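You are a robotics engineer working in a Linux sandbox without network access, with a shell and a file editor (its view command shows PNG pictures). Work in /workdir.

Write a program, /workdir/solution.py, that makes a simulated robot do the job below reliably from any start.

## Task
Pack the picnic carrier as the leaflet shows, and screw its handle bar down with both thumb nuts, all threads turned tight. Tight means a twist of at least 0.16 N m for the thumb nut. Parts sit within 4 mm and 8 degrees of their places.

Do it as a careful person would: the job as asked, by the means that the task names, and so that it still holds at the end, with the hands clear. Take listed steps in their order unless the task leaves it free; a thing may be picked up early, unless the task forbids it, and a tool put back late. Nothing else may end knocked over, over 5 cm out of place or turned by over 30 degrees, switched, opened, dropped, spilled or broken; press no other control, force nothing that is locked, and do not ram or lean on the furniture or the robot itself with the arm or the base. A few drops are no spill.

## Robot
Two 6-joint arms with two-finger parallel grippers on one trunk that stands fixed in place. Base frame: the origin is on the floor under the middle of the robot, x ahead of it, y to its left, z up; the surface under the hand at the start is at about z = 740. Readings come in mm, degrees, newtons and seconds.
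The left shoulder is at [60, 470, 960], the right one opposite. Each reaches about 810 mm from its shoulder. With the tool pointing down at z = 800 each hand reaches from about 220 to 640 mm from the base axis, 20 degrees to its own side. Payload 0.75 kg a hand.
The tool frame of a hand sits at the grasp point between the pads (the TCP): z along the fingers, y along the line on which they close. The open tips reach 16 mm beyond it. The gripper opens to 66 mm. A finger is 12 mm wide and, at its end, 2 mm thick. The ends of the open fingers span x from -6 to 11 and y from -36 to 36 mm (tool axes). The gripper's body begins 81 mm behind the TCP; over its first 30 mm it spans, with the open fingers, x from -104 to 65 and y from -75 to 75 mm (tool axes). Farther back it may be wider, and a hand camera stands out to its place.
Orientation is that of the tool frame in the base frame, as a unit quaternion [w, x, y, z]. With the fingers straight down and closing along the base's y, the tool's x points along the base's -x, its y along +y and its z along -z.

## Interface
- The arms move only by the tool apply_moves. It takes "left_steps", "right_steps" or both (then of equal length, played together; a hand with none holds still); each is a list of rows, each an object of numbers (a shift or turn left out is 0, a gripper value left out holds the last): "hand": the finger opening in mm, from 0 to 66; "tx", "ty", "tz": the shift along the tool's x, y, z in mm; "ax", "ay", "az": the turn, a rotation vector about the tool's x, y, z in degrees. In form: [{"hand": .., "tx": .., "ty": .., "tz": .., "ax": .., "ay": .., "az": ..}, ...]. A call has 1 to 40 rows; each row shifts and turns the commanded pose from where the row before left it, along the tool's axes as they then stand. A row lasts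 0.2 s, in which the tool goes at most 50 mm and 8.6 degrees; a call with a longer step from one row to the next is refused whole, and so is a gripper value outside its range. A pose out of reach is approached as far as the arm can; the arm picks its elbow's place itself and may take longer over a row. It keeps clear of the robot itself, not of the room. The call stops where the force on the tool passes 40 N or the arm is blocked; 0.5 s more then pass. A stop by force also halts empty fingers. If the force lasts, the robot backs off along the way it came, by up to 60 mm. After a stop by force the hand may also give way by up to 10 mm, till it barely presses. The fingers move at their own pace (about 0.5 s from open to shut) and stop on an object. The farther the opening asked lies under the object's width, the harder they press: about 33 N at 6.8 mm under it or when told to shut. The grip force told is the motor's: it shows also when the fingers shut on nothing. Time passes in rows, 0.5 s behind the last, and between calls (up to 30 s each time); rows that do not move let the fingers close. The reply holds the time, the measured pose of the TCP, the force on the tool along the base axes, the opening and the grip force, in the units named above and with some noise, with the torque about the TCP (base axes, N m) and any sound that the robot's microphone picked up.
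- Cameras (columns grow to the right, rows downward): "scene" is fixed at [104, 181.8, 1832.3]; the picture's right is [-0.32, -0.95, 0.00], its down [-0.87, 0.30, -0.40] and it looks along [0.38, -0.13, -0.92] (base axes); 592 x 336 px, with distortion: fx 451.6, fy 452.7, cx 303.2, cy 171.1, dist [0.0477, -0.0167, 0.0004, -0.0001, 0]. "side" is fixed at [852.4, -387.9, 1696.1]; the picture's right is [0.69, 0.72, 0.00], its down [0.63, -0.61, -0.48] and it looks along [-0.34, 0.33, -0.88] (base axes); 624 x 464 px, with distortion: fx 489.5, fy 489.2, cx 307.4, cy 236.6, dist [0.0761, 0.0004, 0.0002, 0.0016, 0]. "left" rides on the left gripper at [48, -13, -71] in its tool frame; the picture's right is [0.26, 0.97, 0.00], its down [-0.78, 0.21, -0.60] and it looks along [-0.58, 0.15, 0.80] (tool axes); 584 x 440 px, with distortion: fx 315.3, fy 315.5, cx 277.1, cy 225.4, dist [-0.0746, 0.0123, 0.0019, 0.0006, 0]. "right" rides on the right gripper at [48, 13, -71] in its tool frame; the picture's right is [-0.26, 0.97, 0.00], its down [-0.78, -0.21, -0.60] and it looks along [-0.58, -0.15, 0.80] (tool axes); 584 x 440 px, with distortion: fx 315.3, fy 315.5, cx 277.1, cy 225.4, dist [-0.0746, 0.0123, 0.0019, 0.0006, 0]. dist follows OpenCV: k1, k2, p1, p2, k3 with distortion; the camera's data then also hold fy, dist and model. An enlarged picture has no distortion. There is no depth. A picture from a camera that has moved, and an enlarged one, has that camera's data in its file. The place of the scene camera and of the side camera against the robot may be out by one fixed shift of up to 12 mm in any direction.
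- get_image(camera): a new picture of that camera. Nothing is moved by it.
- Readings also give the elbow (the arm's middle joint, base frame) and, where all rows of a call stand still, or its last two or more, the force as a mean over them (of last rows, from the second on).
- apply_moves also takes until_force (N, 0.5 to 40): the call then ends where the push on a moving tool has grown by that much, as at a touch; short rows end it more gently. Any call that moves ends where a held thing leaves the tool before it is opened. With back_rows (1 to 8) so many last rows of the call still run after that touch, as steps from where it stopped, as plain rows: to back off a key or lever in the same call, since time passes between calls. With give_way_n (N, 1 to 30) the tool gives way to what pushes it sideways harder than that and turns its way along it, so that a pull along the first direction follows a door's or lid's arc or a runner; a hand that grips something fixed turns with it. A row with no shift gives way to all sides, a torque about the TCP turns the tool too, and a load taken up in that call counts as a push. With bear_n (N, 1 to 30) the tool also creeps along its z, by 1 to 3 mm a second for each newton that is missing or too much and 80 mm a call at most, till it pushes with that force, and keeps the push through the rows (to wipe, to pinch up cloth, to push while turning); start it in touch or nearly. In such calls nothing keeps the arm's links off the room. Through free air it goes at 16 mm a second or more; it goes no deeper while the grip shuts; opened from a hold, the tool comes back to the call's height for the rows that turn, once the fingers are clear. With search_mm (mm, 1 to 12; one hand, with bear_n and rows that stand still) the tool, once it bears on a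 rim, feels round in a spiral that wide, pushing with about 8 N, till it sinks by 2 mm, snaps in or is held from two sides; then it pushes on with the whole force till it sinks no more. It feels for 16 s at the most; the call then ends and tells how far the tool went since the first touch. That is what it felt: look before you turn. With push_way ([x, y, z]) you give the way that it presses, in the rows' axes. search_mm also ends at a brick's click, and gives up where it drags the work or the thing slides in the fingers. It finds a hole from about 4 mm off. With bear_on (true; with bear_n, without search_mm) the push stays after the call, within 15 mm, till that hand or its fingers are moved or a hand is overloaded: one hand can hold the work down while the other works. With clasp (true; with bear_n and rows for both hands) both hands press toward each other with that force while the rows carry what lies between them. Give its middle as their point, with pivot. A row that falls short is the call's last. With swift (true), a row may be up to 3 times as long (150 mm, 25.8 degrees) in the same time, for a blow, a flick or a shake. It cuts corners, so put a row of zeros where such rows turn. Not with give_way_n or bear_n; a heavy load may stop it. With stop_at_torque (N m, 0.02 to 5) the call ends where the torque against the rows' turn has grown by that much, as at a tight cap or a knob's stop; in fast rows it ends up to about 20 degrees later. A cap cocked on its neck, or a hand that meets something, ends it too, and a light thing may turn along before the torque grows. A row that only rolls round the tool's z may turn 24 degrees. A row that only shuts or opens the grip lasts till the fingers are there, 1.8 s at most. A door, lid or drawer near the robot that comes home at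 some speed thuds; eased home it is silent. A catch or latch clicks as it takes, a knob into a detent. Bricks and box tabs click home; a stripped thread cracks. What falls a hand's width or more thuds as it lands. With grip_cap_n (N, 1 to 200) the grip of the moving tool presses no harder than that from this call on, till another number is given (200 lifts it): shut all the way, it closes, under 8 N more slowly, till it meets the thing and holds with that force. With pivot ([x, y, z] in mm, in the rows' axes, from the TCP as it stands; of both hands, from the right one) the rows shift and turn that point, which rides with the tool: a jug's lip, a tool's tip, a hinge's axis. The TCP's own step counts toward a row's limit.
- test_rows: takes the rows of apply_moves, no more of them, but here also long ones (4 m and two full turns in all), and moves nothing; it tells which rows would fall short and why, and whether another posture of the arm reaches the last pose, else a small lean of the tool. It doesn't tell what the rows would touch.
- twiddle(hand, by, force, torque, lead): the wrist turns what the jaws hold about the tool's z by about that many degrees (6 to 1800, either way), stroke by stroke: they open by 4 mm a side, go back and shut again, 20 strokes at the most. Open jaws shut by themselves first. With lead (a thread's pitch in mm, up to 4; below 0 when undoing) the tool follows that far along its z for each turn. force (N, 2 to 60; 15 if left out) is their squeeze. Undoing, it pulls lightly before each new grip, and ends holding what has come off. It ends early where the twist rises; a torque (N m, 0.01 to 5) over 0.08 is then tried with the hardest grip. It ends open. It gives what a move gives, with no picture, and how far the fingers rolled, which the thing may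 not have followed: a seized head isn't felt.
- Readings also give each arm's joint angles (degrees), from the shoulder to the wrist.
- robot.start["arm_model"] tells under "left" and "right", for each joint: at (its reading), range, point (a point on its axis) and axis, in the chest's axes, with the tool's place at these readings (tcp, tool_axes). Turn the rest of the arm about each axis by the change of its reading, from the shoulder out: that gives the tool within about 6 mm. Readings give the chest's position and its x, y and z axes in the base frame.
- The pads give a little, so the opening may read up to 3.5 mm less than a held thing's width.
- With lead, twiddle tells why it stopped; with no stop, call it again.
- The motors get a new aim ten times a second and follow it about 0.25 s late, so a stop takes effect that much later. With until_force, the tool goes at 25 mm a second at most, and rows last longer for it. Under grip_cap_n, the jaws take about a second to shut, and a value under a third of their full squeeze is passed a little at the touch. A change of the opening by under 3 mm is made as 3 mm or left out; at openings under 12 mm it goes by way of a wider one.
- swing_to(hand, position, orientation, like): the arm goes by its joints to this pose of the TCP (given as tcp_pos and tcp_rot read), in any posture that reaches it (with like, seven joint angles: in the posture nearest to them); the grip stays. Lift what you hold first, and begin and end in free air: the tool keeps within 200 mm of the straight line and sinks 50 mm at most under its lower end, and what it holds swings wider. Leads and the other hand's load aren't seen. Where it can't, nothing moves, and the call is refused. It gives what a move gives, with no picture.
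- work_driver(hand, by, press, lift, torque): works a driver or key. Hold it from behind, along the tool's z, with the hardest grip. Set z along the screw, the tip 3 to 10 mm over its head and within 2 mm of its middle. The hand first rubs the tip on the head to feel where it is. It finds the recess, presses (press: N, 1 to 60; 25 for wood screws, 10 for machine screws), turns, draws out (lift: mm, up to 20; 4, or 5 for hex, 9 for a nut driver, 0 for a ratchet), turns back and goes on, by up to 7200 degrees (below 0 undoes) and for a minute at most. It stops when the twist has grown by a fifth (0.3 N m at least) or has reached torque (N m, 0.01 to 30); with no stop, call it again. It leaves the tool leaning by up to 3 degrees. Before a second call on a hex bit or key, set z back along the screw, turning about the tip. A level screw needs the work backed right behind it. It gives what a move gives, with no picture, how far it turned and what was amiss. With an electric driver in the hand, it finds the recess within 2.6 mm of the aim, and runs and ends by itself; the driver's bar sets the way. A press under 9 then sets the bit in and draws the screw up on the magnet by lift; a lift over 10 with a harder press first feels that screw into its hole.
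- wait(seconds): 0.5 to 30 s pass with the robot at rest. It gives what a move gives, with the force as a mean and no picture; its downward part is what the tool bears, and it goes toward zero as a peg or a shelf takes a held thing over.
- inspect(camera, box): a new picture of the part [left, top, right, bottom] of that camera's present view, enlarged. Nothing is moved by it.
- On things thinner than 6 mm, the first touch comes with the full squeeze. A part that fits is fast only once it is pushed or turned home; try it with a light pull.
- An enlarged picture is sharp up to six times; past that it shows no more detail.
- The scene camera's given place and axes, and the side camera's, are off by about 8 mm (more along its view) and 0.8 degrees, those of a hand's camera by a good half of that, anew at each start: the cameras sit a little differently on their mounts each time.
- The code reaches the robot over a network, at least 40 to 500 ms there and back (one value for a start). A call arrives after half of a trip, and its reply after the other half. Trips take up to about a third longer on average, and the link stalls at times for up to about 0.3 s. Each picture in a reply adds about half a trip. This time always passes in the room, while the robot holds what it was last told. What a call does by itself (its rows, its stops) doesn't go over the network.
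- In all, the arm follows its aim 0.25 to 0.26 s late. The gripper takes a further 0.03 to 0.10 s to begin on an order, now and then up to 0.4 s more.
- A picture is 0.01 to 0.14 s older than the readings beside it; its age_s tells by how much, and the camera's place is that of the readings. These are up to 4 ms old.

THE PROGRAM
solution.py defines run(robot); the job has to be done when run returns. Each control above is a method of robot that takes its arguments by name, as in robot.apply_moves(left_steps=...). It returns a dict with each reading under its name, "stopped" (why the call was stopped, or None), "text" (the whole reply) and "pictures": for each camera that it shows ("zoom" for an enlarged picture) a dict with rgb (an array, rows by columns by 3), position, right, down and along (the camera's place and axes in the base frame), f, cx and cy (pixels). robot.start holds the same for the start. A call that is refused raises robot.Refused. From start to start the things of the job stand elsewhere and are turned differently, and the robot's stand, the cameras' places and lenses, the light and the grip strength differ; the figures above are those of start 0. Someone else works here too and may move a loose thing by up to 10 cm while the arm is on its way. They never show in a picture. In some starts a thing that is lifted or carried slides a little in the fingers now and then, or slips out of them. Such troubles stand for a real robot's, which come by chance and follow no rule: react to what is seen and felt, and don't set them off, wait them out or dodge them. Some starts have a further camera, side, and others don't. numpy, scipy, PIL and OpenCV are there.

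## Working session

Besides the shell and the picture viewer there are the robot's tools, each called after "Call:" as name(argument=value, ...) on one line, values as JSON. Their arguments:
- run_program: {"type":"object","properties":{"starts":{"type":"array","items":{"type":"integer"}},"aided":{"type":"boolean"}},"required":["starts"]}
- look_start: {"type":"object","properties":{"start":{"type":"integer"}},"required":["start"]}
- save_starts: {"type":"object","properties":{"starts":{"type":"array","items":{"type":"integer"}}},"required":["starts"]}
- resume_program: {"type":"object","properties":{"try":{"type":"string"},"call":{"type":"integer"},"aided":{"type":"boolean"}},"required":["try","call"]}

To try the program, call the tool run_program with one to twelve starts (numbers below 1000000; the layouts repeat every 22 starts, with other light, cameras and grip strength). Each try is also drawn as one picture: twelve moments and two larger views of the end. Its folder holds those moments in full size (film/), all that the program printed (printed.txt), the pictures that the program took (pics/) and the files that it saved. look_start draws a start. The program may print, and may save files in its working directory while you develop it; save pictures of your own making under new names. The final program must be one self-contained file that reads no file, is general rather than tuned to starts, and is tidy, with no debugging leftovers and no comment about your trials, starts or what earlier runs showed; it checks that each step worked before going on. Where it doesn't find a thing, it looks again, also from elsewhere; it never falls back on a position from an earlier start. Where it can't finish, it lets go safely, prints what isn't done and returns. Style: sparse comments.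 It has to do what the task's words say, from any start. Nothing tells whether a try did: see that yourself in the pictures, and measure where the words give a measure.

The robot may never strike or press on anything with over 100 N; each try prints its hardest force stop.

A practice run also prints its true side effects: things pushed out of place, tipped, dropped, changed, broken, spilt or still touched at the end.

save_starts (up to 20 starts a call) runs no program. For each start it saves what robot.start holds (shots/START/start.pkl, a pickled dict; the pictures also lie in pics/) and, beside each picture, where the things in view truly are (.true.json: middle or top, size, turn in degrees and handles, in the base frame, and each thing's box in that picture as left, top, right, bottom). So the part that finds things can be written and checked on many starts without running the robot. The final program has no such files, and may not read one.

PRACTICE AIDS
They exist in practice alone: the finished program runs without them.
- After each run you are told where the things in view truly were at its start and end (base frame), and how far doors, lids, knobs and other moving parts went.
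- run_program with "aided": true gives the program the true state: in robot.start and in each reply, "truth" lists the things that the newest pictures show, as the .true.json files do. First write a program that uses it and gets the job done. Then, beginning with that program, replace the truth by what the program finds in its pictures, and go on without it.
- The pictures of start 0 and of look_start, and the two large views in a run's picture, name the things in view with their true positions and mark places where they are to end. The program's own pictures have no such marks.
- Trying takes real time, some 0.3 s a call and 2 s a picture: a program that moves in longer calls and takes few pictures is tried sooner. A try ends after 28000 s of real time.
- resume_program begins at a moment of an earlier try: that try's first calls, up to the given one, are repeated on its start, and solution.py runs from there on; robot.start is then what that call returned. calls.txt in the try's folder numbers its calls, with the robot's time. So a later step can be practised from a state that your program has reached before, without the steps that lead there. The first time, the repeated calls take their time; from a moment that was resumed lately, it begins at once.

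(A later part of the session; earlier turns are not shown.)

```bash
        self.persist(self.search, [self.frame, self.leaflet])
        self.persist(self.calibrate, 5)
        self.persist(self.search, self.parts)
        checkpoint(self, 'surveyed') #D

    def place_frame(self):
        """Bring the frame to where the hands reach all of it."""
        station = choose_station(self.arms, self.frame, self.things(self.frame))
        trace('station', self.frame.T[:2, 3], yaw_of(self.frame.T), '->', station[:2, 3], yaw_of(station)) #D
        start = self.frame.T
        for _ in range(12):
            if self.persist(self.work_towards, station):
                break
        if self.frame.T is not start:
            self.persist(self.calibrate, 3)

    def work_towards(self, station):
        """Clear one part from the frame's way, or move the frame. True when nothing is left to do."""
        left = offset(station, self.frame.T)
        arrived = norm(left[:2]) < 8 and abs(left[5]) < 4
        path = slide_path(self.frame.T, self.frame.T if arrived else station, 25)
        swept = np.vstack([put(T, self.frame.footprint) for T in path])
        choices = []
        for part in (part for part in self.parts if in_the_way(path, part)):
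            points = self.points(part)
            seat = next(seats for name, seats in STEPS if name == part.name)[0]
            target = Reach(self.arms, part.kind, station @ pose(seat), np.zeros((1, 3)), False, fitting_costs(part.kind))
            source = Reach(self.arms, part.kind, part.T, points, True)
            choices.append((*stopover(self.arms, part, source, target, points, swept), part))
        transfer, cost, part = min(choices, key=lambda choice: choice[1], default=(None, np.inf, None))
        if transfer:
            trace('clear', part.name, cost, part.T[:2, 3], '->', transfer.T[:2, 3]) #D
            self.shift(part, transfer)
        elif not arrived:
            self.carry_frame(path)
        return arrived and not transfer

    def carry_frame(self, path):
        """Pinch the frame and take it, just off the table, as far along the path as one grip allows."""
        frame = self.frame
        cost = np.maximum.accumulate(strains(self.arms, 'frame', path)[..., 0]) + of_grips('frame', 'cost')[:, 0]
        cost += np.linspace(25, 0, len(path))[:, None, None]
        cost[:4] = np.inf
        posts = put(inv(frame.T), frame.crown[frame.crown[:, 2] > TABLE + 40])
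        for k in np.argsort(cost, None):
            end, a, row = np.unravel_index(k, cost.shape)
            arm, grip = self.arms[a], grips_on('frame')[row, 0]
            if cost.flat[k] == np.inf:
                raise Trouble('no hand can move the frame')
            others = posts[norm(posts[:, :2] - put(grip.G, grip.pad)[:2], axis=1) > 30]
            if all(tightness(T @ grip.G, grip.opening, np.vstack([self.points(frame), put(T, others)])) < 1 for T in path[:end + 1]):
                break
        trace('carry', arm.side, row, end, cost.flat[k]) #D
        self.take(arm, frame, grip)
        hover = 0 if put(grip.G, grip.pad)[2] > 100 else 8
        way = [shifted(T, hover * Z) @ inv(frame.held) for T in slide_path(frame.T, path[end], 40)]
        self.expect(arm, arm.move(way[0], 20, learn=False))
        trace('  lifted', offset(frame.T, path[0]), arm.gap) #D
        self.see_load(arm) #D
        self.expect(arm, arm.follow(timed(arm, arm.joints(np.array(way)), 50.0), learn=False))
        trace('  carried', offset(frame.T, path[end]), arm.gap) #D
        self.see_load(arm) #D
        self.expect(arm, arm.move(shifted(way[-1], -hover * Z), 15, learn=False))
        arm.move(arm.T, 15, learn=False)
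        self.let_go(arm)
        frame.T = standing(frame.T)
        self.spot(arm.look(), frame)

    def seat_for(self, kind, seat):
        """The seat's pose in the frame's axes, following the tier or flask under it."""
        under = [part for part in self.packed() if part.kind in ('tier', 'flask') and norm(part.seat[:2, 3] - seat[:2]) < 10]
        if not under:
            return pose(seat)
        below = max(under, key=lambda part: part.seat[2, 3])
        top = put(below.seat, Z * below.height)
        return level((*top[:2], seat[2]), wrap(yaw_of(below.seat), 90) if below.kind == 'tier' else 0)

    def fetch(self, name, seats):
        """Take one of the loose parts of this name so that it can go on one of the seats."""
        for _ in range(4):
            choices = []
            for part, seat in itertools.product([p for p in self.parts if p.name == name and p.seat is None], seats):
                points, kind = self.points(part), part.kind
                T = self.frame.T @ shifted(self.seat_for(kind, seat), FITS[kind].early * Z)
                source, target = Reach(self.arms, kind, part.T, points, True), Reach(self.arms, kind, T, points, False, fitting_costs(kind))
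                direct = Transfer(source, target)
                choices.append((direct.cost, direct, part, seat))
                if direct.cost > source.cost.min() + target.cost.min() + REGRIP:
                    first, cost = stopover(self.arms, part, source, target, points, self.frame.crown)
                    choices.append((cost + REGRIP, first, part, None))
            cost, transfer, part, seat = min(choices, key=lambda choice: choice[0])
            trace('fetch', name, cost, seat, transfer and transfer.T[:2, 3]) #D
            if cost == np.inf:
                self.make_room(part)
            elif seat is None:
                self.shift(part, transfer)
            else:
                self.take(transfer.arm, part, transfer.take)
                return transfer.arm, seat, transfer.leave
        raise Again(f'no grip takes the {name} to its place')

    def make_room(self, wanted):
        """Move the nearest loose part that may be hemming the wanted one in."""
        loose = [part for part in self.parts if part.seat is None and part is not wanted]
        for part in sorted(loose, key=lambda part: norm(part.T[:2, 3] - wanted.T[:2, 3]) - part.radius - part.height)[:3]:
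            points = self.points(part)
            source = Reach(self.arms, part.kind, part.T, points, True)
            transfer, _ = stopover(self.arms, part, source, None, points, np.vstack([self.frame.crown, wanted.crown, part.crown]))
            if transfer:
                return self.shift(part, transfer)
        raise Trouble(f'no grip takes the {wanted.name} to its place')

    def observe(self, arm):
        self.see_carrier(arm, self.see_load(arm))

    def pack(self, name, seats):
        """Put one part of this name on one of the seats. Returns that seat."""
        arm, seat, grip = self.fetch(name, seats)
        part, S = arm.load, self.seat_for(arm.load.kind, seat)
        S = S @ level((0, 0, 0), yaw_of(grip.G @ inv(part.grip.G)))
        if part.kind == 'nut':
            self.start_nut(arm, S)
        else:
            self.insert(arm, S)
        self.let_go(arm)
        self.confirm(arm, part, S)
        return seat

    def insert(self, arm, S):
        """Lower the load onto the seat S, wiggling as it enters."""
        part, (depth, early, sway, twist) = arm.load, FITS[arm.load.kind]

        def goal(up, aside=(0, 0), yaw=0.0):
            return self.frame.T @ S @ level((*aside, up), yaw) @ inv(part.held)

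        self.travel(arm, goal(depth + 15))
        self.observe(arm)
        if tilt_of(inv(part.grip.G @ part.held)) > 12:
            raise Again(f'the {part.name} hangs askew')
        for attempt, aside in enumerate([(0, 0), (0, 0), (1.5, 0), (-1.5, 0), (0, 1.5), (0, -1.5), (3, 0), (-3, 0)]):
            self.expect(arm, arm.move(goal(depth + 5), 40))
            self.observe(arm)
            if part.kind == 'bar':
                self.watch_bar(arm)
            self.expect(arm, arm.move(goal(depth + 2.5, aside), 20))
            arm.settle(goal(depth + 2.5, aside), 0.6, part.held[:3, 3])
            trace('  aligned', offset(arm.T @ part.held, goal(0) @ part.held)) #D
            bottom = early or (0.5 if part.kind == 'cup' else -3)
            low = max(depth - (12 if part.kind == 'bar' else 6), bottom)
            phases = np.linspace(0, 1, 25)
            size = (1 + 0.5 * bool(attempt)) * np.minimum(1, 6 * np.minimum(phases, 1 - phases))
            wiggle = [goal(depth + 2 + s * (low - depth - 2), aside + k * sway * np.array([np.cos(6 * np.pi * s), np.sin(6 * np.pi * s)]),
                           k * twist * np.sin(5 * np.pi * s)) for s, k in zip(phases, size)]
            self.expect(arm, arm.follow(arm.joints(np.array(wiggle)), learn=False))
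            trace('  wiggled', low, offset(arm.T @ part.held, goal(0) @ part.held)) #D
            if low > bottom and (inv(self.frame.T @ S) @ part.T)[2, 3] < low + 4:
                self.expect(arm, arm.move(goal(bottom), 20, learn=False))
            self.observe(arm)
            miss = offset(inv(self.frame.T) @ part.T, S)
            trace('  bottom', miss) #D
            if miss[2] < early + (2.2 if depth < 10 else 4):
                arm.move(arm.T, 15, learn=False)
                return
            self.expect(arm, arm.move(shifted(arm.T, Z * (depth + 5 - miss[2])), 20, learn=False))
        raise Again(f'the {part.name} does not go in')

    def watch_bar(self, arm):
        """The hand's camera can't see the bar's ends, so a fixed camera tells how they stand to the studs."""
        bar, corners = arm.load, np.r_[np.eye(3), -np.eye(3)] * [70, 60, 20]
        for camera in sorted(self.cameras):
            boxes = [self.cameras[camera].box_round(put(self.frame.T, corners + [x, 0, 180])) for x in (POST - 20, 20 - POST)]
            views = [self.fixed_view(camera, box) for box in boxes]
            bar.T = arm.T @ bar.held
            if self.register(camera, views, np.array([3, 3, 3, 0.4, 0.4, 0.4])):
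                fit = Fit([(self.furnish(view, bar), bar.shape) for view in views], bar.T, np.array([3, 3, 1, 1, 1, 1]), None, WIDE)
                trace('  bar', camera, fit.score, fit.count, offset(inv(self.frame.T) @ fit.T, inv(self.frame.T) @ bar.T), fit.spread, show='bar', view=self.furnish(views[0], bar), items=[(bar.shape, fit.T)]) #D
                if fit.score > 0.3 and fit.spread[:2].max() < 0.8:
                    bar.T, bar.held = fit.T, inv(arm.T) @ fit.T
                    return

    def confirm(self, arm, part, S):
        """Look whether the part that was let go sits on the seat S."""
        view = arm.look()
        part.T = self.frame.T @ S @ level((0, 0, 8 * (part.kind == 'nut')), yaw_of(inv(self.frame.T @ S) @ part.T))
        self.see_carrier(arm, view)
        finder = Finder(self.furnish(view, part))
        fit = finder.rate(part, Fit([(finder.view, part.shape)], part.T, np.array([3, 3, 4, 2, 2, 3]), None, WIDE))
        miss = offset(inv(self.frame.T) @ fit.T, S)
        trace('RESULT', part.name, fit.merit, fit.score, miss, show='result', view=finder.view, items=[(part.shape, fit.T)]) #D
        part.T = fit.T
        if fit.merit < 0.12:
            part.lost = True
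            raise Again(f'the {part.name} did not stay')
        if part.kind != 'nut':
            stacked = FITS[part.kind].depth < 10
            if norm(miss[:2]) > 3.2 or miss[2] > (2 if stacked else 3.5) or tilt_of(inv(self.frame.T) @ fit.T) > (2 if stacked else 6):
                raise Again(f'the {part.name} does not sit right')
        part.seat = inv(self.frame.T) @ fit.T

    def over_stud(self, arm, S, up, roll, held):
        """The tool pose that has a nut, sitting at held in the fingers, up over the seat S with the wrist at this roll."""
        T = level(put(self.frame.T @ S, up * Z))
        return T @ level((0, 0, 0), arm.joints(T @ inv(held))[5] - roll) @ inv(held)

    def start_nut(self, arm, S):
        """Set the held nut on its stud and turn it until the thread has it."""
        nut, depth = arm.load, FITS['nut'].depth

        def goal(up, roll=-130, aside=(0, 0)):
            return self.over_stud(arm, S @ pose((*aside, 0)), depth + up, roll, nut.held)

        self.travel(arm, goal(40))
        self.observe(arm)
        if tilt_of(inv(nut.grip.G @ nut.held)) > 7:
            raise Again('the nut hangs askew')
        for aside in [(0, 0), (0, 0), (1.5, 0), (-1.5, 0), (0, 1.5), (0, -1.5)]:
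            self.travel(arm, goal(25), margin=3.0)
            self.observe(arm)
            self.expect(arm, arm.move(goal(2, aside=aside), 30))
            arm.settle(goal(2, aside=aside), 0.5, nut.held[:3, 3])
            trace('  aligned', offset(inv(self.frame.T) @ arm.T @ nut.held, S)[:3]) #D
            turning = [goal(max(2 - k * 0.7, -5.5), -130 + 7.5 * k, aside) for k in range(38)]
            self.expect(arm, arm.follow(arm.joints(np.array(turning)), learn=False))
            self.observe(arm)
            miss = offset(inv(self.frame.T) @ nut.T, S)
            trace('  turned', miss[:3], arm.twist) #D
            if miss[2] < depth - 1.8 and norm(miss[:2]) < 3:
                arm.move(arm.T, 15, learn=False)
                return
            self.expect(arm, arm.move(shifted(arm.T, 12 * Z), 20, learn=False))
        raise Again('the nut does not start on its stud')

    def tighten(self, nut):
        """Run a started nut down, stroke by stroke, and turn it tight."""
        S = pose((np.sign(nut.seat[0, 3]) * POST, 0, POST_TOP + 10.5))
        centred, deep = (inv(Grip((0, 0, 9.5), 90, 0, 27, pad=(x, 0, 10)).G) for x in (0.5, 2.5))
        arm = min(self.arms, key=lambda arm: strain(arm, self.over_stud(arm, S, 5, 0, centred)))
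        idle, up, home = [], nut.seat[2, 3] - S[2, 3], False
        self.travel(arm, self.over_stud(arm, S, up + 25, -140, centred), 38, margin=3.0)
        for _ in range(20):
            self.see_carrier(arm, arm.look())
            tool = self.over_stud(arm, S, up, -60 if home else -145, deep if home else centred)
            self.expect(arm, arm.move(tool, 40))
            arm.settle(tool, 0.7, (0, 0, 10), 3)
            arm.fingers(0, grip_cap_n=200)
            trace('  grip', offset(arm.T, tool)[:3], arm.gap, 'up', up) #D
            if not 23 < arm.gap < 29:
                raise Again('the fingers miss the nut')
            if home and self.twist_home(arm, np.median(idle) if idle else 0.15):
                self.let_go(arm)
                arm.sync()
                return
            before = arm.q[5]
            if not home and arm.roll(290, 15.0, stop_at_torque=0.08):
                idle.append(arm.twist)
                up = max(up - 290 / 360, 0)
                trace('  stroke', arm.twist, arm.gap, arm.q[5]) #D
                arm.fingers(38)
                arm.roll(-290)
            else:
                trace('  met', arm.twist, arm.gap, arm.q[5] - before) #D
                up, home = max(up - (arm.q[5] - before) / 360, 0), not home
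                arm.play([arm.aim, shifted(arm.aim, 10 * Z), shifted(arm.aim, 30 * Z)], 38)
                arm.sync()
                self.travel(arm, self.over_stud(arm, S, up + 25, -60 if home else -145, centred), margin=3.0)
            nut.seat = shifted(S, up * Z)
        raise Trouble('a nut does not come tight')

    def twist_home(self, arm, idle):
        """Turn on by small steps. True once the twist, less the wrist's own friction, is well over what is asked."""
        twists, gap = [0.0], arm.gap
        for _ in range(30):
            arm.roll(3.0 if twists[-1] < 0.08 else 1.0)
            twists.append(arm.twist - idle)
            if min(twists[-2:]) > 0.25 or arm.gap < gap - 2:
                break
        trace('  twists', idle, np.array(twists), gap, arm.gap) #D
        arm.roll(-2.0)
        return np.sort(twists)[-2] > 0.22

    def run(self):
        self.todo = [name for name, seats in STEPS for _ in seats] if not RESUMED else self.todo
        if self.frame.lost:
            self.prepare()
        if len(self.calibration.places) < 2 and not self.packed():
            self.place_frame()
        for name, seats in STEPS:
            seats = [s for s in seats if not any(p.name == name and norm(p.seat[:2, 3] - s[:2]) < 10 for p in self.packed())]
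            while seats:
                checkpoint(self, name) #D
                seats.remove(self.persist(self.pack, name, seats))
                if name == 'nut':
                    checkpoint(self, 'tighten') #D
                    nut = next(p for p in self.packed() if p.kind == 'nut' and not hasattr(p, 'tight'))
                    self.persist(self.tighten, nut)
                    nut.tight = True
                self.todo.remove(name)
        self.park_both()
E
cat > dev/main.py <<'E'


import pickle, time, traceback, base64, zlib
np.set_printoptions(precision=2, suppress=True, linewidth=200)
RESUMED = False
LOG, NSHOT, T0 = [], [0], time.time()
class Rec:
    def __init__(s, robot): s.r = robot; s.start = robot.start; s.Refused = robot.Refused; LOG.append(('start', {}, robot.start))
    def __getattr__(s, name):
        def f(**k):
            r = getattr(s.r, name)(**k); LOG.append((name, k, r)); return r
        return f
def overlay(view, items, k=1):
    im = cv2.resize(view.rgb[..., ::-1].clip(0, 255).astype(np.uint8), None, fx=k, fy=k, interpolation=cv2.INTER_CUBIC)
    for n, (shape, T) in enumerate(items):
        for u in view.pixels(put(T, view.outline(shape, T)[0])):
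            cv2.circle(im, tuple(((u + .5) * k * 16 - 8).astype(int)), 8, [(255, 255, 0), (255, 0, 255), (0, 255, 0)][n % 3], -1, cv2.LINE_AA, 4)
    return im
def trace(*a, show=None, view=None, items=(), quiet=False):
    n = len(LOG) - 1 + BASE_CALL
    print(n, *[f'{x:.2f}' if isinstance(x, (float, np.floating)) else x for x in a])
    if show: NSHOT[0] += 1; cv2.imwrite(f'o{n:04d}_{NSHOT[0] % 10}{show}.jpg', overlay(view, items), [1, 88])
def state_of(job):
    return dict(arms=[{k: v for k, v in a.__dict__.items() if k not in ('robot', 'both', 'load')} for a in job.arms],
        things=[{k: v for k, v in t.__dict__.items() if k in ('T', 'seat', 'lost', 'not_at', 'tight')} for t in [job.frame, job.leaflet] + job.parts],
        cams={k: v.T for k, v in job.cameras.items()}, todo=job.todo, x=job.calibration.x, places=job.calibration.places,
        mounts=[job.calibration.mounts[a] for a in job.arms], sights=[(job.arms.index(s[0]), *s[1:]) for s in job.calibration.sights],
        pics={k: {**p, 'rgb': p['rgb'].shape} for k, p in job.robot.start['pictures'].items()}, call=len(LOG) - 1 + BASE_CALL,
        start={k: job.robot.start[k] for k in ('arm_model', 'chest position')})
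def checkpoint(job, tag):
    print('=====', len(LOG) - 1 + BASE_CALL, tag, f'real {time.time() - T0:.0f}')
    pickle.dump(state_of(job), open(f'cp{len(LOG) - 1 + BASE_CALL:04d}.pkl', 'wb'))
def restore(robot, st):
    last = dict(robot.start)
    robot.start = {**last, **st['start'], 'pictures': {k: {**p, 'rgb': np.zeros(p['rgb'], np.uint8)} for k, p in st['pics'].items()}}
    for a in st['arms']:
        s = a['side']
        for k, v in ((s + '_tcp_rot', [1, 0, 0, 0]), (s + '_tcp_pos', [0, 0, 0]), (s + '_finger_gap', 0), (s + '_wrist_torque', [0, 0, 0]), (s + '_joint angles', [])): robot.start.setdefault(k, v)
    job = Job(robot)
    for a, d in zip(job.arms, st['arms']): a.__dict__.update(d)
    for t, d in zip([job.frame, job.leaflet] + job.parts, st['things']): t.__dict__.update(d)
    for k, T in st['cams'].items(): job.cameras[k].T = T
    c = job.calibration; job.todo, c.x, c.places, c.mounts = st['todo'], st['x'], st['places'], dict(zip(job.arms, st['mounts']))
    c.sights = [(job.arms[s[0]], *s[1:]) for s in st['sights']]
    return job
BASE_CALL = 0
def run(robot):
    global RESUMED, BASE_CALL
    robot = Rec(robot)
    try:
        if 'STATE' in globals():
            st = pickle.loads(zlib.decompress(base64.b64decode(STATE))); job = restore(robot, st); RESUMED = True; BASE_CALL = st['call']
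        else: job = Job(robot)
        job.run(); print('FINISHED', f'real {time.time() - T0:.0f}')
    except Exception: traceback.print_exc(file=__import__('sys').stdout)
    finally:
        for n, k, r in LOG:
            for p in r.get('pictures', {}).values(): p['rgb'] = p['rgb'].shape
        pickle.dump(LOG, open('log.pkl', 'wb'))
        print('\n'.join(['.' * 99] * 24)); print('END', job.todo)
E
cat > build.sh <<'E'
#!/bin/sh
# usage: build.sh dev [checkpoint.pkl] [extra.py] | build.sh
cd /workdir
if [ -n "$1" ]; then
  cat src/[a-y]_*.py dev/main.py $3 > solution.py
  [ -n "$2" ] && [ "$2" != - ] && python3 -c "import sys,zlib,base64;print('STATE=%r'%base64.b64encode(zlib.compress(open('$2','rb').read())))" >> solution.py
else cat src/[a-z]_*.py | grep -v '#D$' > solution.py; fi
python3 -c "import ast;ast.parse(open('solution.py').read())"
E
mv src/c_vision2.py src/c_wfinder.py
cat > dev/off.py <<'E'
import sys,glob,pickle,os,json
os.environ['OMP_NUM_THREADS']='1'
sys.path[:0]=['/workdir']
exec(compile(''.join(open(f).read() for f in sorted(glob.glob('/workdir/src/[a-y]_*.py')))+open('/workdir/dev/main.py').read(),'/workdir/solution.py','exec'))
from mont import mont
NAME={'carrier frame':'frame','cross divider':'divider','tier lid':'lid','sake flask':'flask','sake cup':'cup','spice shaker':'shaker','handle bar':'bar','thumb nut':'nut'}
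def truth_pose(t): return level([*t['centre'][:2],TABLE],t['yaw'])
E
cat > dev/dry.py <<'E'
exec(open('/workdir/dev/off.py').read())
import lay
checkpoint=lambda *a:None
class Dry(Job):
    def take(s,arm,t,g): arm.load=t; t.grip=g; t.held=inv(g.G); s.out.append(f'{t.name[:5]}:{arm.side[0]}{g.tilt}({strain(arm,t.T@g.G):.0f}+{tightness(t.T@g.G,g.opening,s.points(t)):.0f})')
    def put_down(s,arm,T,g): arm.load.T=T; arm.load=None; s.out[-1]+='v'
    def calibrate(s,n): pass
    def carry_frame(s,path): s.frame.T=path[-1]; s.out.append('FRAME')
    def pack(s,name,seats):
        arm,seat,g=s.fetch(name,seats); t=arm.load; T=s.frame.T@pose(seat); T2=shifted(T,FITS[t.kind].early*Z)@g.G
        s.out[-1]+=f'>({strain(arm,T2):.0f}+{tightness(T2,g.width+RELEASE,s.points(t)):.0f})'; t.seat=pose(seat); t.T=T; arm.load=None; return seat
    def tighten(s,n): pass
    def park_both(s): pass
    def recover(s): pass
trace=lambda *a,**k:None
for n in map(int,sys.argv[1:]):
    st=pickle.load(open(f'/workdir/shots/{n}/start.pkl','rb')); j=Dry(type('R',(),{'start':st})); j.out=[]; t0=time.time()
    for t in lay.things(n):
        if t['name']=='leaflet': continue
        x=next(x for x in [j.frame]+j.parts if x.name==NAME.get(t['name'],t['name']) and x.lost); x.T=truth_pose(t); x.lost=False
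    try: j.run()
    except Trouble as e: j.out.append('TROUBLE '+str(e))
    print(n,f'{time.time()-t0:.0f}s',len(j.out),*j.out,flush=True)
E
./build.sh dev; (python3 dev/dry.py 0 1 2 3 4 5 6 7 8 9 > /tmp/o1 2>&1 &); python3 dev/dry.py 10 11 12 13 14 15 16 17 18 19 >/tmp/o2 2>&1; sleep 20; cat /tmp/o1 /tmp/o2
```

```text
0 19s 43 divid:r0(0+0)v FRAME green:l0(0+0)>(0+0) divid:r0(1+0)>(2+0) white:l0(0+0)>(0+0) pink :l0(0+0)>(0+0) lid:l0(0+0)>(0+0) shake:r-10(0+0)>(1+6) flask:r-30(0+0)v flask:r0(0+0)>(0+0) nut:r0(0+0)v bar:r0(0+0)v cup:r-20(0+0)v cup:r-10(0+0)v bar:r0(0+0)v bar:r0(0+0)v bar:r0(0+0)v bar:r0(0+0)v bar:r0(0+0)v bar:r0(0+0)v bar:r0(0+0)v bar:r0(0+0)v bar:r0(0+0)v bar:r0(0+0)v bar:r0(0+0)v bar:r0(0+0)v bar:r0(0+0)v bar:r0(0+0)v bar:r0(0+0)v bar:r0(0+0)v bar:r0(0+0)v bar:r0(0+0)v bar:r0(0+0)v bar:r0(0+0)v bar:r0(0+0)v bar:r0(0+0)v bar:r0(0+0)v bar:r0(0+0)v bar:r0(0+0)v bar:r0(0+0)v bar:r0(0+0)v bar:r0(0+0)v TROUBLE no grip takes the flask to its place
1 16s 16 divid:r0(0+0)v FRAME green:l0(0+0)>(0+0) divid:r0(0+0)>(0+0) white:l0(0+0)>(0+0) pink :l0(0+0)>(0+0) lid:l-10(0+0)>(0+0) shake:r-14(0+0)>(1+6) flask:r-10(0+0)>(0+0) flask:l10(0+0)>(0+0) cup:l20(2+0)>(0+1) cup:l-30(1+0)v cup:l0(0+0)>(0+0) bar:r-10(0+0)>(0+0) nut:r0(0+0)>(0+2) TROUBLE no grip takes the nut to its place
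2 16s 18 nut:r0(0+0)v lid:l0(0+0)v divid:r0(0+0)v FRAME green:l0(0+0)>(0+0) divid:r0(1+0)>(1+0) white:l0(0+0)>(0+0) pink :l0(0+0)>(0+0) lid:l0(0+0)>(0+0) shake:r-10(0+0)>(1+6) flask:r0(0+0)>(0+0) flask:r0(0+0)>(0+0) cup:r0(0+0)>(0+0) cup:r42(1+0)v cup:r0(0+0)>(0+0) bar:r0(0+0)>(0+0) nut:r0(0+0)>(0+2) TROUBLE no grip takes the nut to its place
3 15s 44 FRAME green:l0(0+0)>(0+0) divid:r-20(0+0)>(0+1) white:l0(0+0)>(0+0) pink :l0(0+0)>(0+0) lid:l0(0+0)>(0+0) shake:r-10(0+0)>(1+6) flask:r0(0+0)>(0+0) flask:r0(0+0)>(0+0) cup:r0(0+0)>(0+0) cup:r0(0+0)>(0+0) nut:r-30(0+0)v nut:r0(0+0)v nut:r-20(1+0)v nut:r-10(0+0)v nut:r0(0+0)v nut:r0(0+0)v nut:r0(0+0)v nut:r0(0+0)v nut:r0(0+0)v nut:r0(0+0)v nut:r0(0+0)v nut:r0(0+0)v nut:r0(0+0)v nut:r0(0+0)v nut:r0(0+0)v nut:r0(0+0)v nut:r0(0+0)v nut:r0(0+0)v nut:r0(0+0)v nut:r0(0+0)v nut:r0(0+0)v nut:r0(0+0)v nut:r0(0+0)v nut:r0(0+0)v nut:r0(0+0)v nut:r0(0+0)v nut:r0(0+0)v nut:r0(0+0)v nut:r0(0+0)v nut:r0(0+0)v nut:r0(0+0)v nut:r0(0+0)v TROUBLE no grip takes the bar to its place
4 16s 46 flask:r0(0+0)v nut:r0(0+0)v lid:l0(0+0)v FRAME green:l0(0+0)>(0+1) divid:r0(0+0)>(0+0) white:l0(0+0)>(1+1) pink :l-10(0+0)>(0+0) lid:l-10(0+0)>(0+0) shake:r-10(0+0)>(0+6) flask:r0(0+0)>(0+0) flask:r0(1+0)>(0+0) cup:r10(0+0)>(0+0) bar:r0(0+0)v bar:r0(0+0)v bar:r0(0+0)v bar:r0(0+0)v bar:r0(0+0)v bar:r0(0+0)v bar:r0(0+0)v bar:r0(0+0)v bar:r0(0+0)v bar:r0(0+0)v bar:r0(0+0)v bar:r0(0+0)v bar:r0(0+0)v bar:r0(0+0)v bar:r0(0+0)v bar:r0(0+0)v bar:r0(0+0)v bar:r0(0+0)v bar:r0(0+0)v bar:r0(0+0)v bar:r0(0+0)v bar:r0(0+0)v bar:r0(0+0)v bar:r0(0+0)v bar:r0(0+0)v bar:r0(0+0)v bar:r0(0+0)v bar:r0(0+0)v bar:r0(0+0)v bar:r0(0+0)v bar:r0(0+0)v bar:r0(0+0)v TROUBLE no grip takes the cup to its place
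5 16s 16 cup:l0(0+0)v FRAME green:l-10(0+0)>(0+0) divid:r0(0+0)>(0+0) white:l0(0+0)>(0+0) pink :l10(1+0)>(0+0) lid:l-10(0+0)>(0+0) shake:r-14(0+0)>(1+6) flask:r-10(0+0)>(0+0) flask:r-10(0+0)>(1+0) cup:l0(0+0)>(0+0) cup:r-30(0+0)v cup:r-10(0+0)>(1+0) bar:r-10(0+0)>(0+0) nut:r0(0+0)>(0+2) TROUBLE no grip takes the nut to its place
6 15s 18 shake:r0(0+0)v cup:r-10(0+0)v nut:r-20(0+0)v divid:r0(0+0)v FRAME green:l0(0+0)>(0+0) divid:r0(0+0)>(3+0) white:l0(0+0)>(0+0) pink :l0(0+0)>(0+0) lid:l0(0+0)>(0+0) shake:r-10(0+0)>(1+6) flask:r0(0+0)>(0+0) flask:r-10(0+0)>(1+0) cup:r0(0+0)>(0+0) cup:r-20(1+0)>(0+2) bar:r-10(0+0)>(0+0) nut:r0(0+0)>(0+2) TROUBLE no grip takes the nut to its place
7 15s 17 nut:r0(0+0)v cup:r-10(0+0)v FRAME green:l0(0+0)>(0+0) divid:r0(0+0)>(2+0) white:l0(0+0)>(0+0) pink :l0(1+0)>(0+0) lid:l0(0+0)>(0+0) shake:r-42(0+0)v shake:r-10(0+0)>(1+6) flask:r0(0+0)>(0+0) flask:r-10(0+0)>(0+0) cup:r0(0+0)>(0+0) cup:r0(0+0)>(0+0) bar:r-10(0+0)>(0+0) nut:r0(0+0)>(0+2) TROUBLE no grip takes the nut to its place
8 18s 17 nut:r0(0+0)v divid:r0(0+0)v FRAME green:l0(0+0)>(0+0) divid:r0(0+0)>(1+0) white:l0(0+0)>(0+0) pink :l0(0+0)>(0+0) lid:l0(0+0)>(0+0) shake:r-14(0+0)>(1+6) flask:r-10(0+0)>(0+0) flask:r-42(0+0)v flask:r0(0+0)>(0+0) cup:r0(0+0)>(0+0) cup:l20(0+0)>(1+1) bar:r0(0+0)>(0+0) nut:r0(0+0)>(0+2) TROUBLE no grip takes the nut to its place
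9 18s 19 flask:r-10(0+0)v divid:r0(0+0)v FRAME green:l0(0+0)>(0+0) divid:r0(1+0)>(3+0) white:l0(0+0)>(0+0) pink :l0(0+0)>(0+0) lid:l0(0+0)>(0+0) shake:l-14(1+0)>(0+6) flask:r0(0+0)>(0+0) flask:r-10(0+0)>(1+0) cup:r0(0+0)>(0+0) cup:r42(1+0)v cup:r0(0+0)>(0+0) bar:r-10(0+0)>(0+0) nut:r-30(0+0)v nut:r0(0+0)>(0+2) nut:l42(1+0)v nut:l0(0+0)>(0+2)
10 21s 16 cup:r0(0+0)v FRAME green:l0(0+0)>(0+0) divid:r0(0+0)>(1+0) white:l0(0+0)>(0+0) pink :l0(0+0)>(0+0) lid:l0(0+0)>(0+0) shake:r-30(0+0)v shake:r-10(0+0)>(1+6) flask:r0(0+0)>(0+0) flask:r0(0+0)>(0+0) cup:r0(0+0)>(0+0) cup:l20(3+0)>(1+1) bar:r0(0+0)>(0+0) nut:r0(0+2)>(0+2) TROUBLE no grip takes the nut to its place
11 18s 17 divid:r0(0+0)v cup:l0(0+0)v FRAME green:l0(0+0)>(0+0) divid:r0(0+0)>(1+0) white:l0(0+0)>(0+0) pink :l0(0+0)>(0+0) lid:l0(0+0)>(0+0) shake:r-30(0+0)v shake:r-10(0+0)>(1+6) flask:r0(0+0)>(0+0) flask:r-20(0+0)>(0+2) cup:l-10(0+0)>(0+0) cup:r-20(0+0)>(0+2) bar:r-10(0+0)>(0+0) nut:r0(0+0)>(0+2) TROUBLE no grip takes the nut to its place
12 17s 21 shake:l0(0+0)v green:l0(0+0)>(0+0) divid:r0(0+0)v divid:l0(0+0)>(0+0) white:l0(0+0)>(0+0) pink :l0(0+0)>(0+0) lid:l0(0+0)>(0+0) shake:l-10(0+0)>(0+6) flask:r0(0+0)v flask:l0(0+0)>(0+0) flask:r-20(0+0)v flask:l0(0+0)>(0+0) cup:l0(1+0)>(0+0) cup:r-42(1+0)v cup:l0(0+0)>(0+0) bar:r0(0+0)v bar:l0(1+0)>(0+0) nut:r0(0+0)v nut:l0(0+0)>(0+2) nut:r0(0+0)v nut:l0(0+0)>(1+2)
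13 12s 17 nut:r0(0+0)v lid:l0(0+0)v FRAME green:l0(0+0)>(0+0) divid:r0(0+0)>(3+0) white:l0(0+0)>(0+0) pink :l0(0+0)>(0+0) lid:l0(0+0)>(0+0) shake:r-10(0+0)>(1+6) flask:r0(0+0)>(0+0) flask:r-30(0+0)v flask:r0(0+0)>(0+0) cup:r0(0+0)>(0+0) cup:r-10(1+0)>(0+0) bar:r-10(0+0)>(0+0) nut:r0(0+0)>(0+2) TROUBLE no grip takes the nut to its place
14 16s 18 flask:r-10(0+0)v FRAME green:l0(0+0)>(0+1) divid:r0(0+0)>(0+0) white:l0(0+0)>(0+1) pink :l0(0+0)>(0+0) lid:l-10(0+0)>(0+0) shake:r-10(0+0)>(0+6) flask:r0(0+0)>(0+0) flask:r0(0+0)>(0+0) cup:r0(0+0)>(0+0) cup:r-30(1+0)v cup:r0(0+0)>(0+0) bar:r-10(0+0)>(0+0) nut:r-20(0+0)v nut:r0(0+0)>(0+2) nut:l20(1+1)v nut:l0(0+0)>(0+2)
15 15s 14 FRAME green:l0(0+0)>(0+0) divid:r-20(1+0)>(0+1) white:l0(0+0)>(0+0) pink :l0(0+0)>(0+0) lid:l0(0+0)>(0+0) shake:l-10(0+0)>(0+6) flask:r10(1+0)>(0+0) flask:l-20(0+0)>(1+2) cup:r0(0+0)>(0+0) cup:r0(0+0)>(0+0) bar:r-10(0+0)>(2+0) nut:r0(0+0)>(0+2) TROUBLE no grip takes the nut to its place
16 18s 17 flask:r0(0+0)v FRAME green:l0(0+0)>(0+1) divid:r0(0+0)>(1+0) white:l0(0+0)>(0+1) pink :l0(0+1)>(0+0) lid:l0(0+0)>(0+0) shake:r-10(0+0)>(0+6) flask:r0(0+0)>(0+0) flask:l20(1+0)>(4+6) cup:r0(0+0)>(0+0) cup:r0(0+0)>(0+0) bar:r10(0+0)>(1+0) nut:r30(0+0)v nut:r0(0+0)>(0+2) nut:l30(1+0)v nut:l0(0+0)>(0+2)
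17 15s 17 nut:r0(0+0)v divid:l0(0+0)v FRAME green:l0(0+0)>(0+0) divid:l0(0+0)>(0+0) white:l0(0+0)>(0+0) pink :l0(0+0)>(0+0) lid:l0(0+0)>(0+0) shake:r-14(0+0)>(1+6) flask:r0(0+0)>(0+0) flask:r-30(0+0)v flask:r0(0+0)>(0+0) cup:r0(0+0)>(0+0) cup:r0(0+0)>(0+0) bar:r-10(0+0)>(0+0) nut:r0(0+0)>(0+2) TROUBLE no grip takes the nut to its place
18 18s 19 nut:r0(0+0)v cup:r0(0+0)v FRAME green:l10(3+0)>(0+0) divid:r0(0+0)>(0+0) white:l0(0+0)>(0+1) pink :l0(0+0)>(0+0) lid:l0(0+0)>(0+0) shake:r-10(0+0)>(0+6) flask:r0(0+0)>(0+0) flask:l-42(0+0)v flask:l20(0+0)>(2+6) cup:r0(0+0)>(0+0) cup:r-30(1+0)v cup:r0(0+0)>(0+0) bar:r-10(0+0)>(0+0) nut:r0(0+0)>(0+2) nut:l20(0+0)v nut:l0(0+0)>(0+2)
19 20s 18 flask:r0(0+0)v lid:l0(0+0)v FRAME green:l0(2+0)>(0+1) divid:r0(0+0)>(1+0) white:l0(0+0)>(0+1) pink :l0(0+0)>(0+0) lid:l-10(0+0)>(0+0) shake:r-10(0+0)>(1+6) flask:r0(0+0)>(0+0) flask:r-10(0+0)>(0+0) cup:r0(0+0)>(0+0) cup:r10(0+2)>(0+0) bar:r-10(0+0)>(0+0) nut:r-10(0+0)v nut:r0(0+0)>(0+2) nut:r-30(1+0)v nut:l0(0+0)>(0+2)
```

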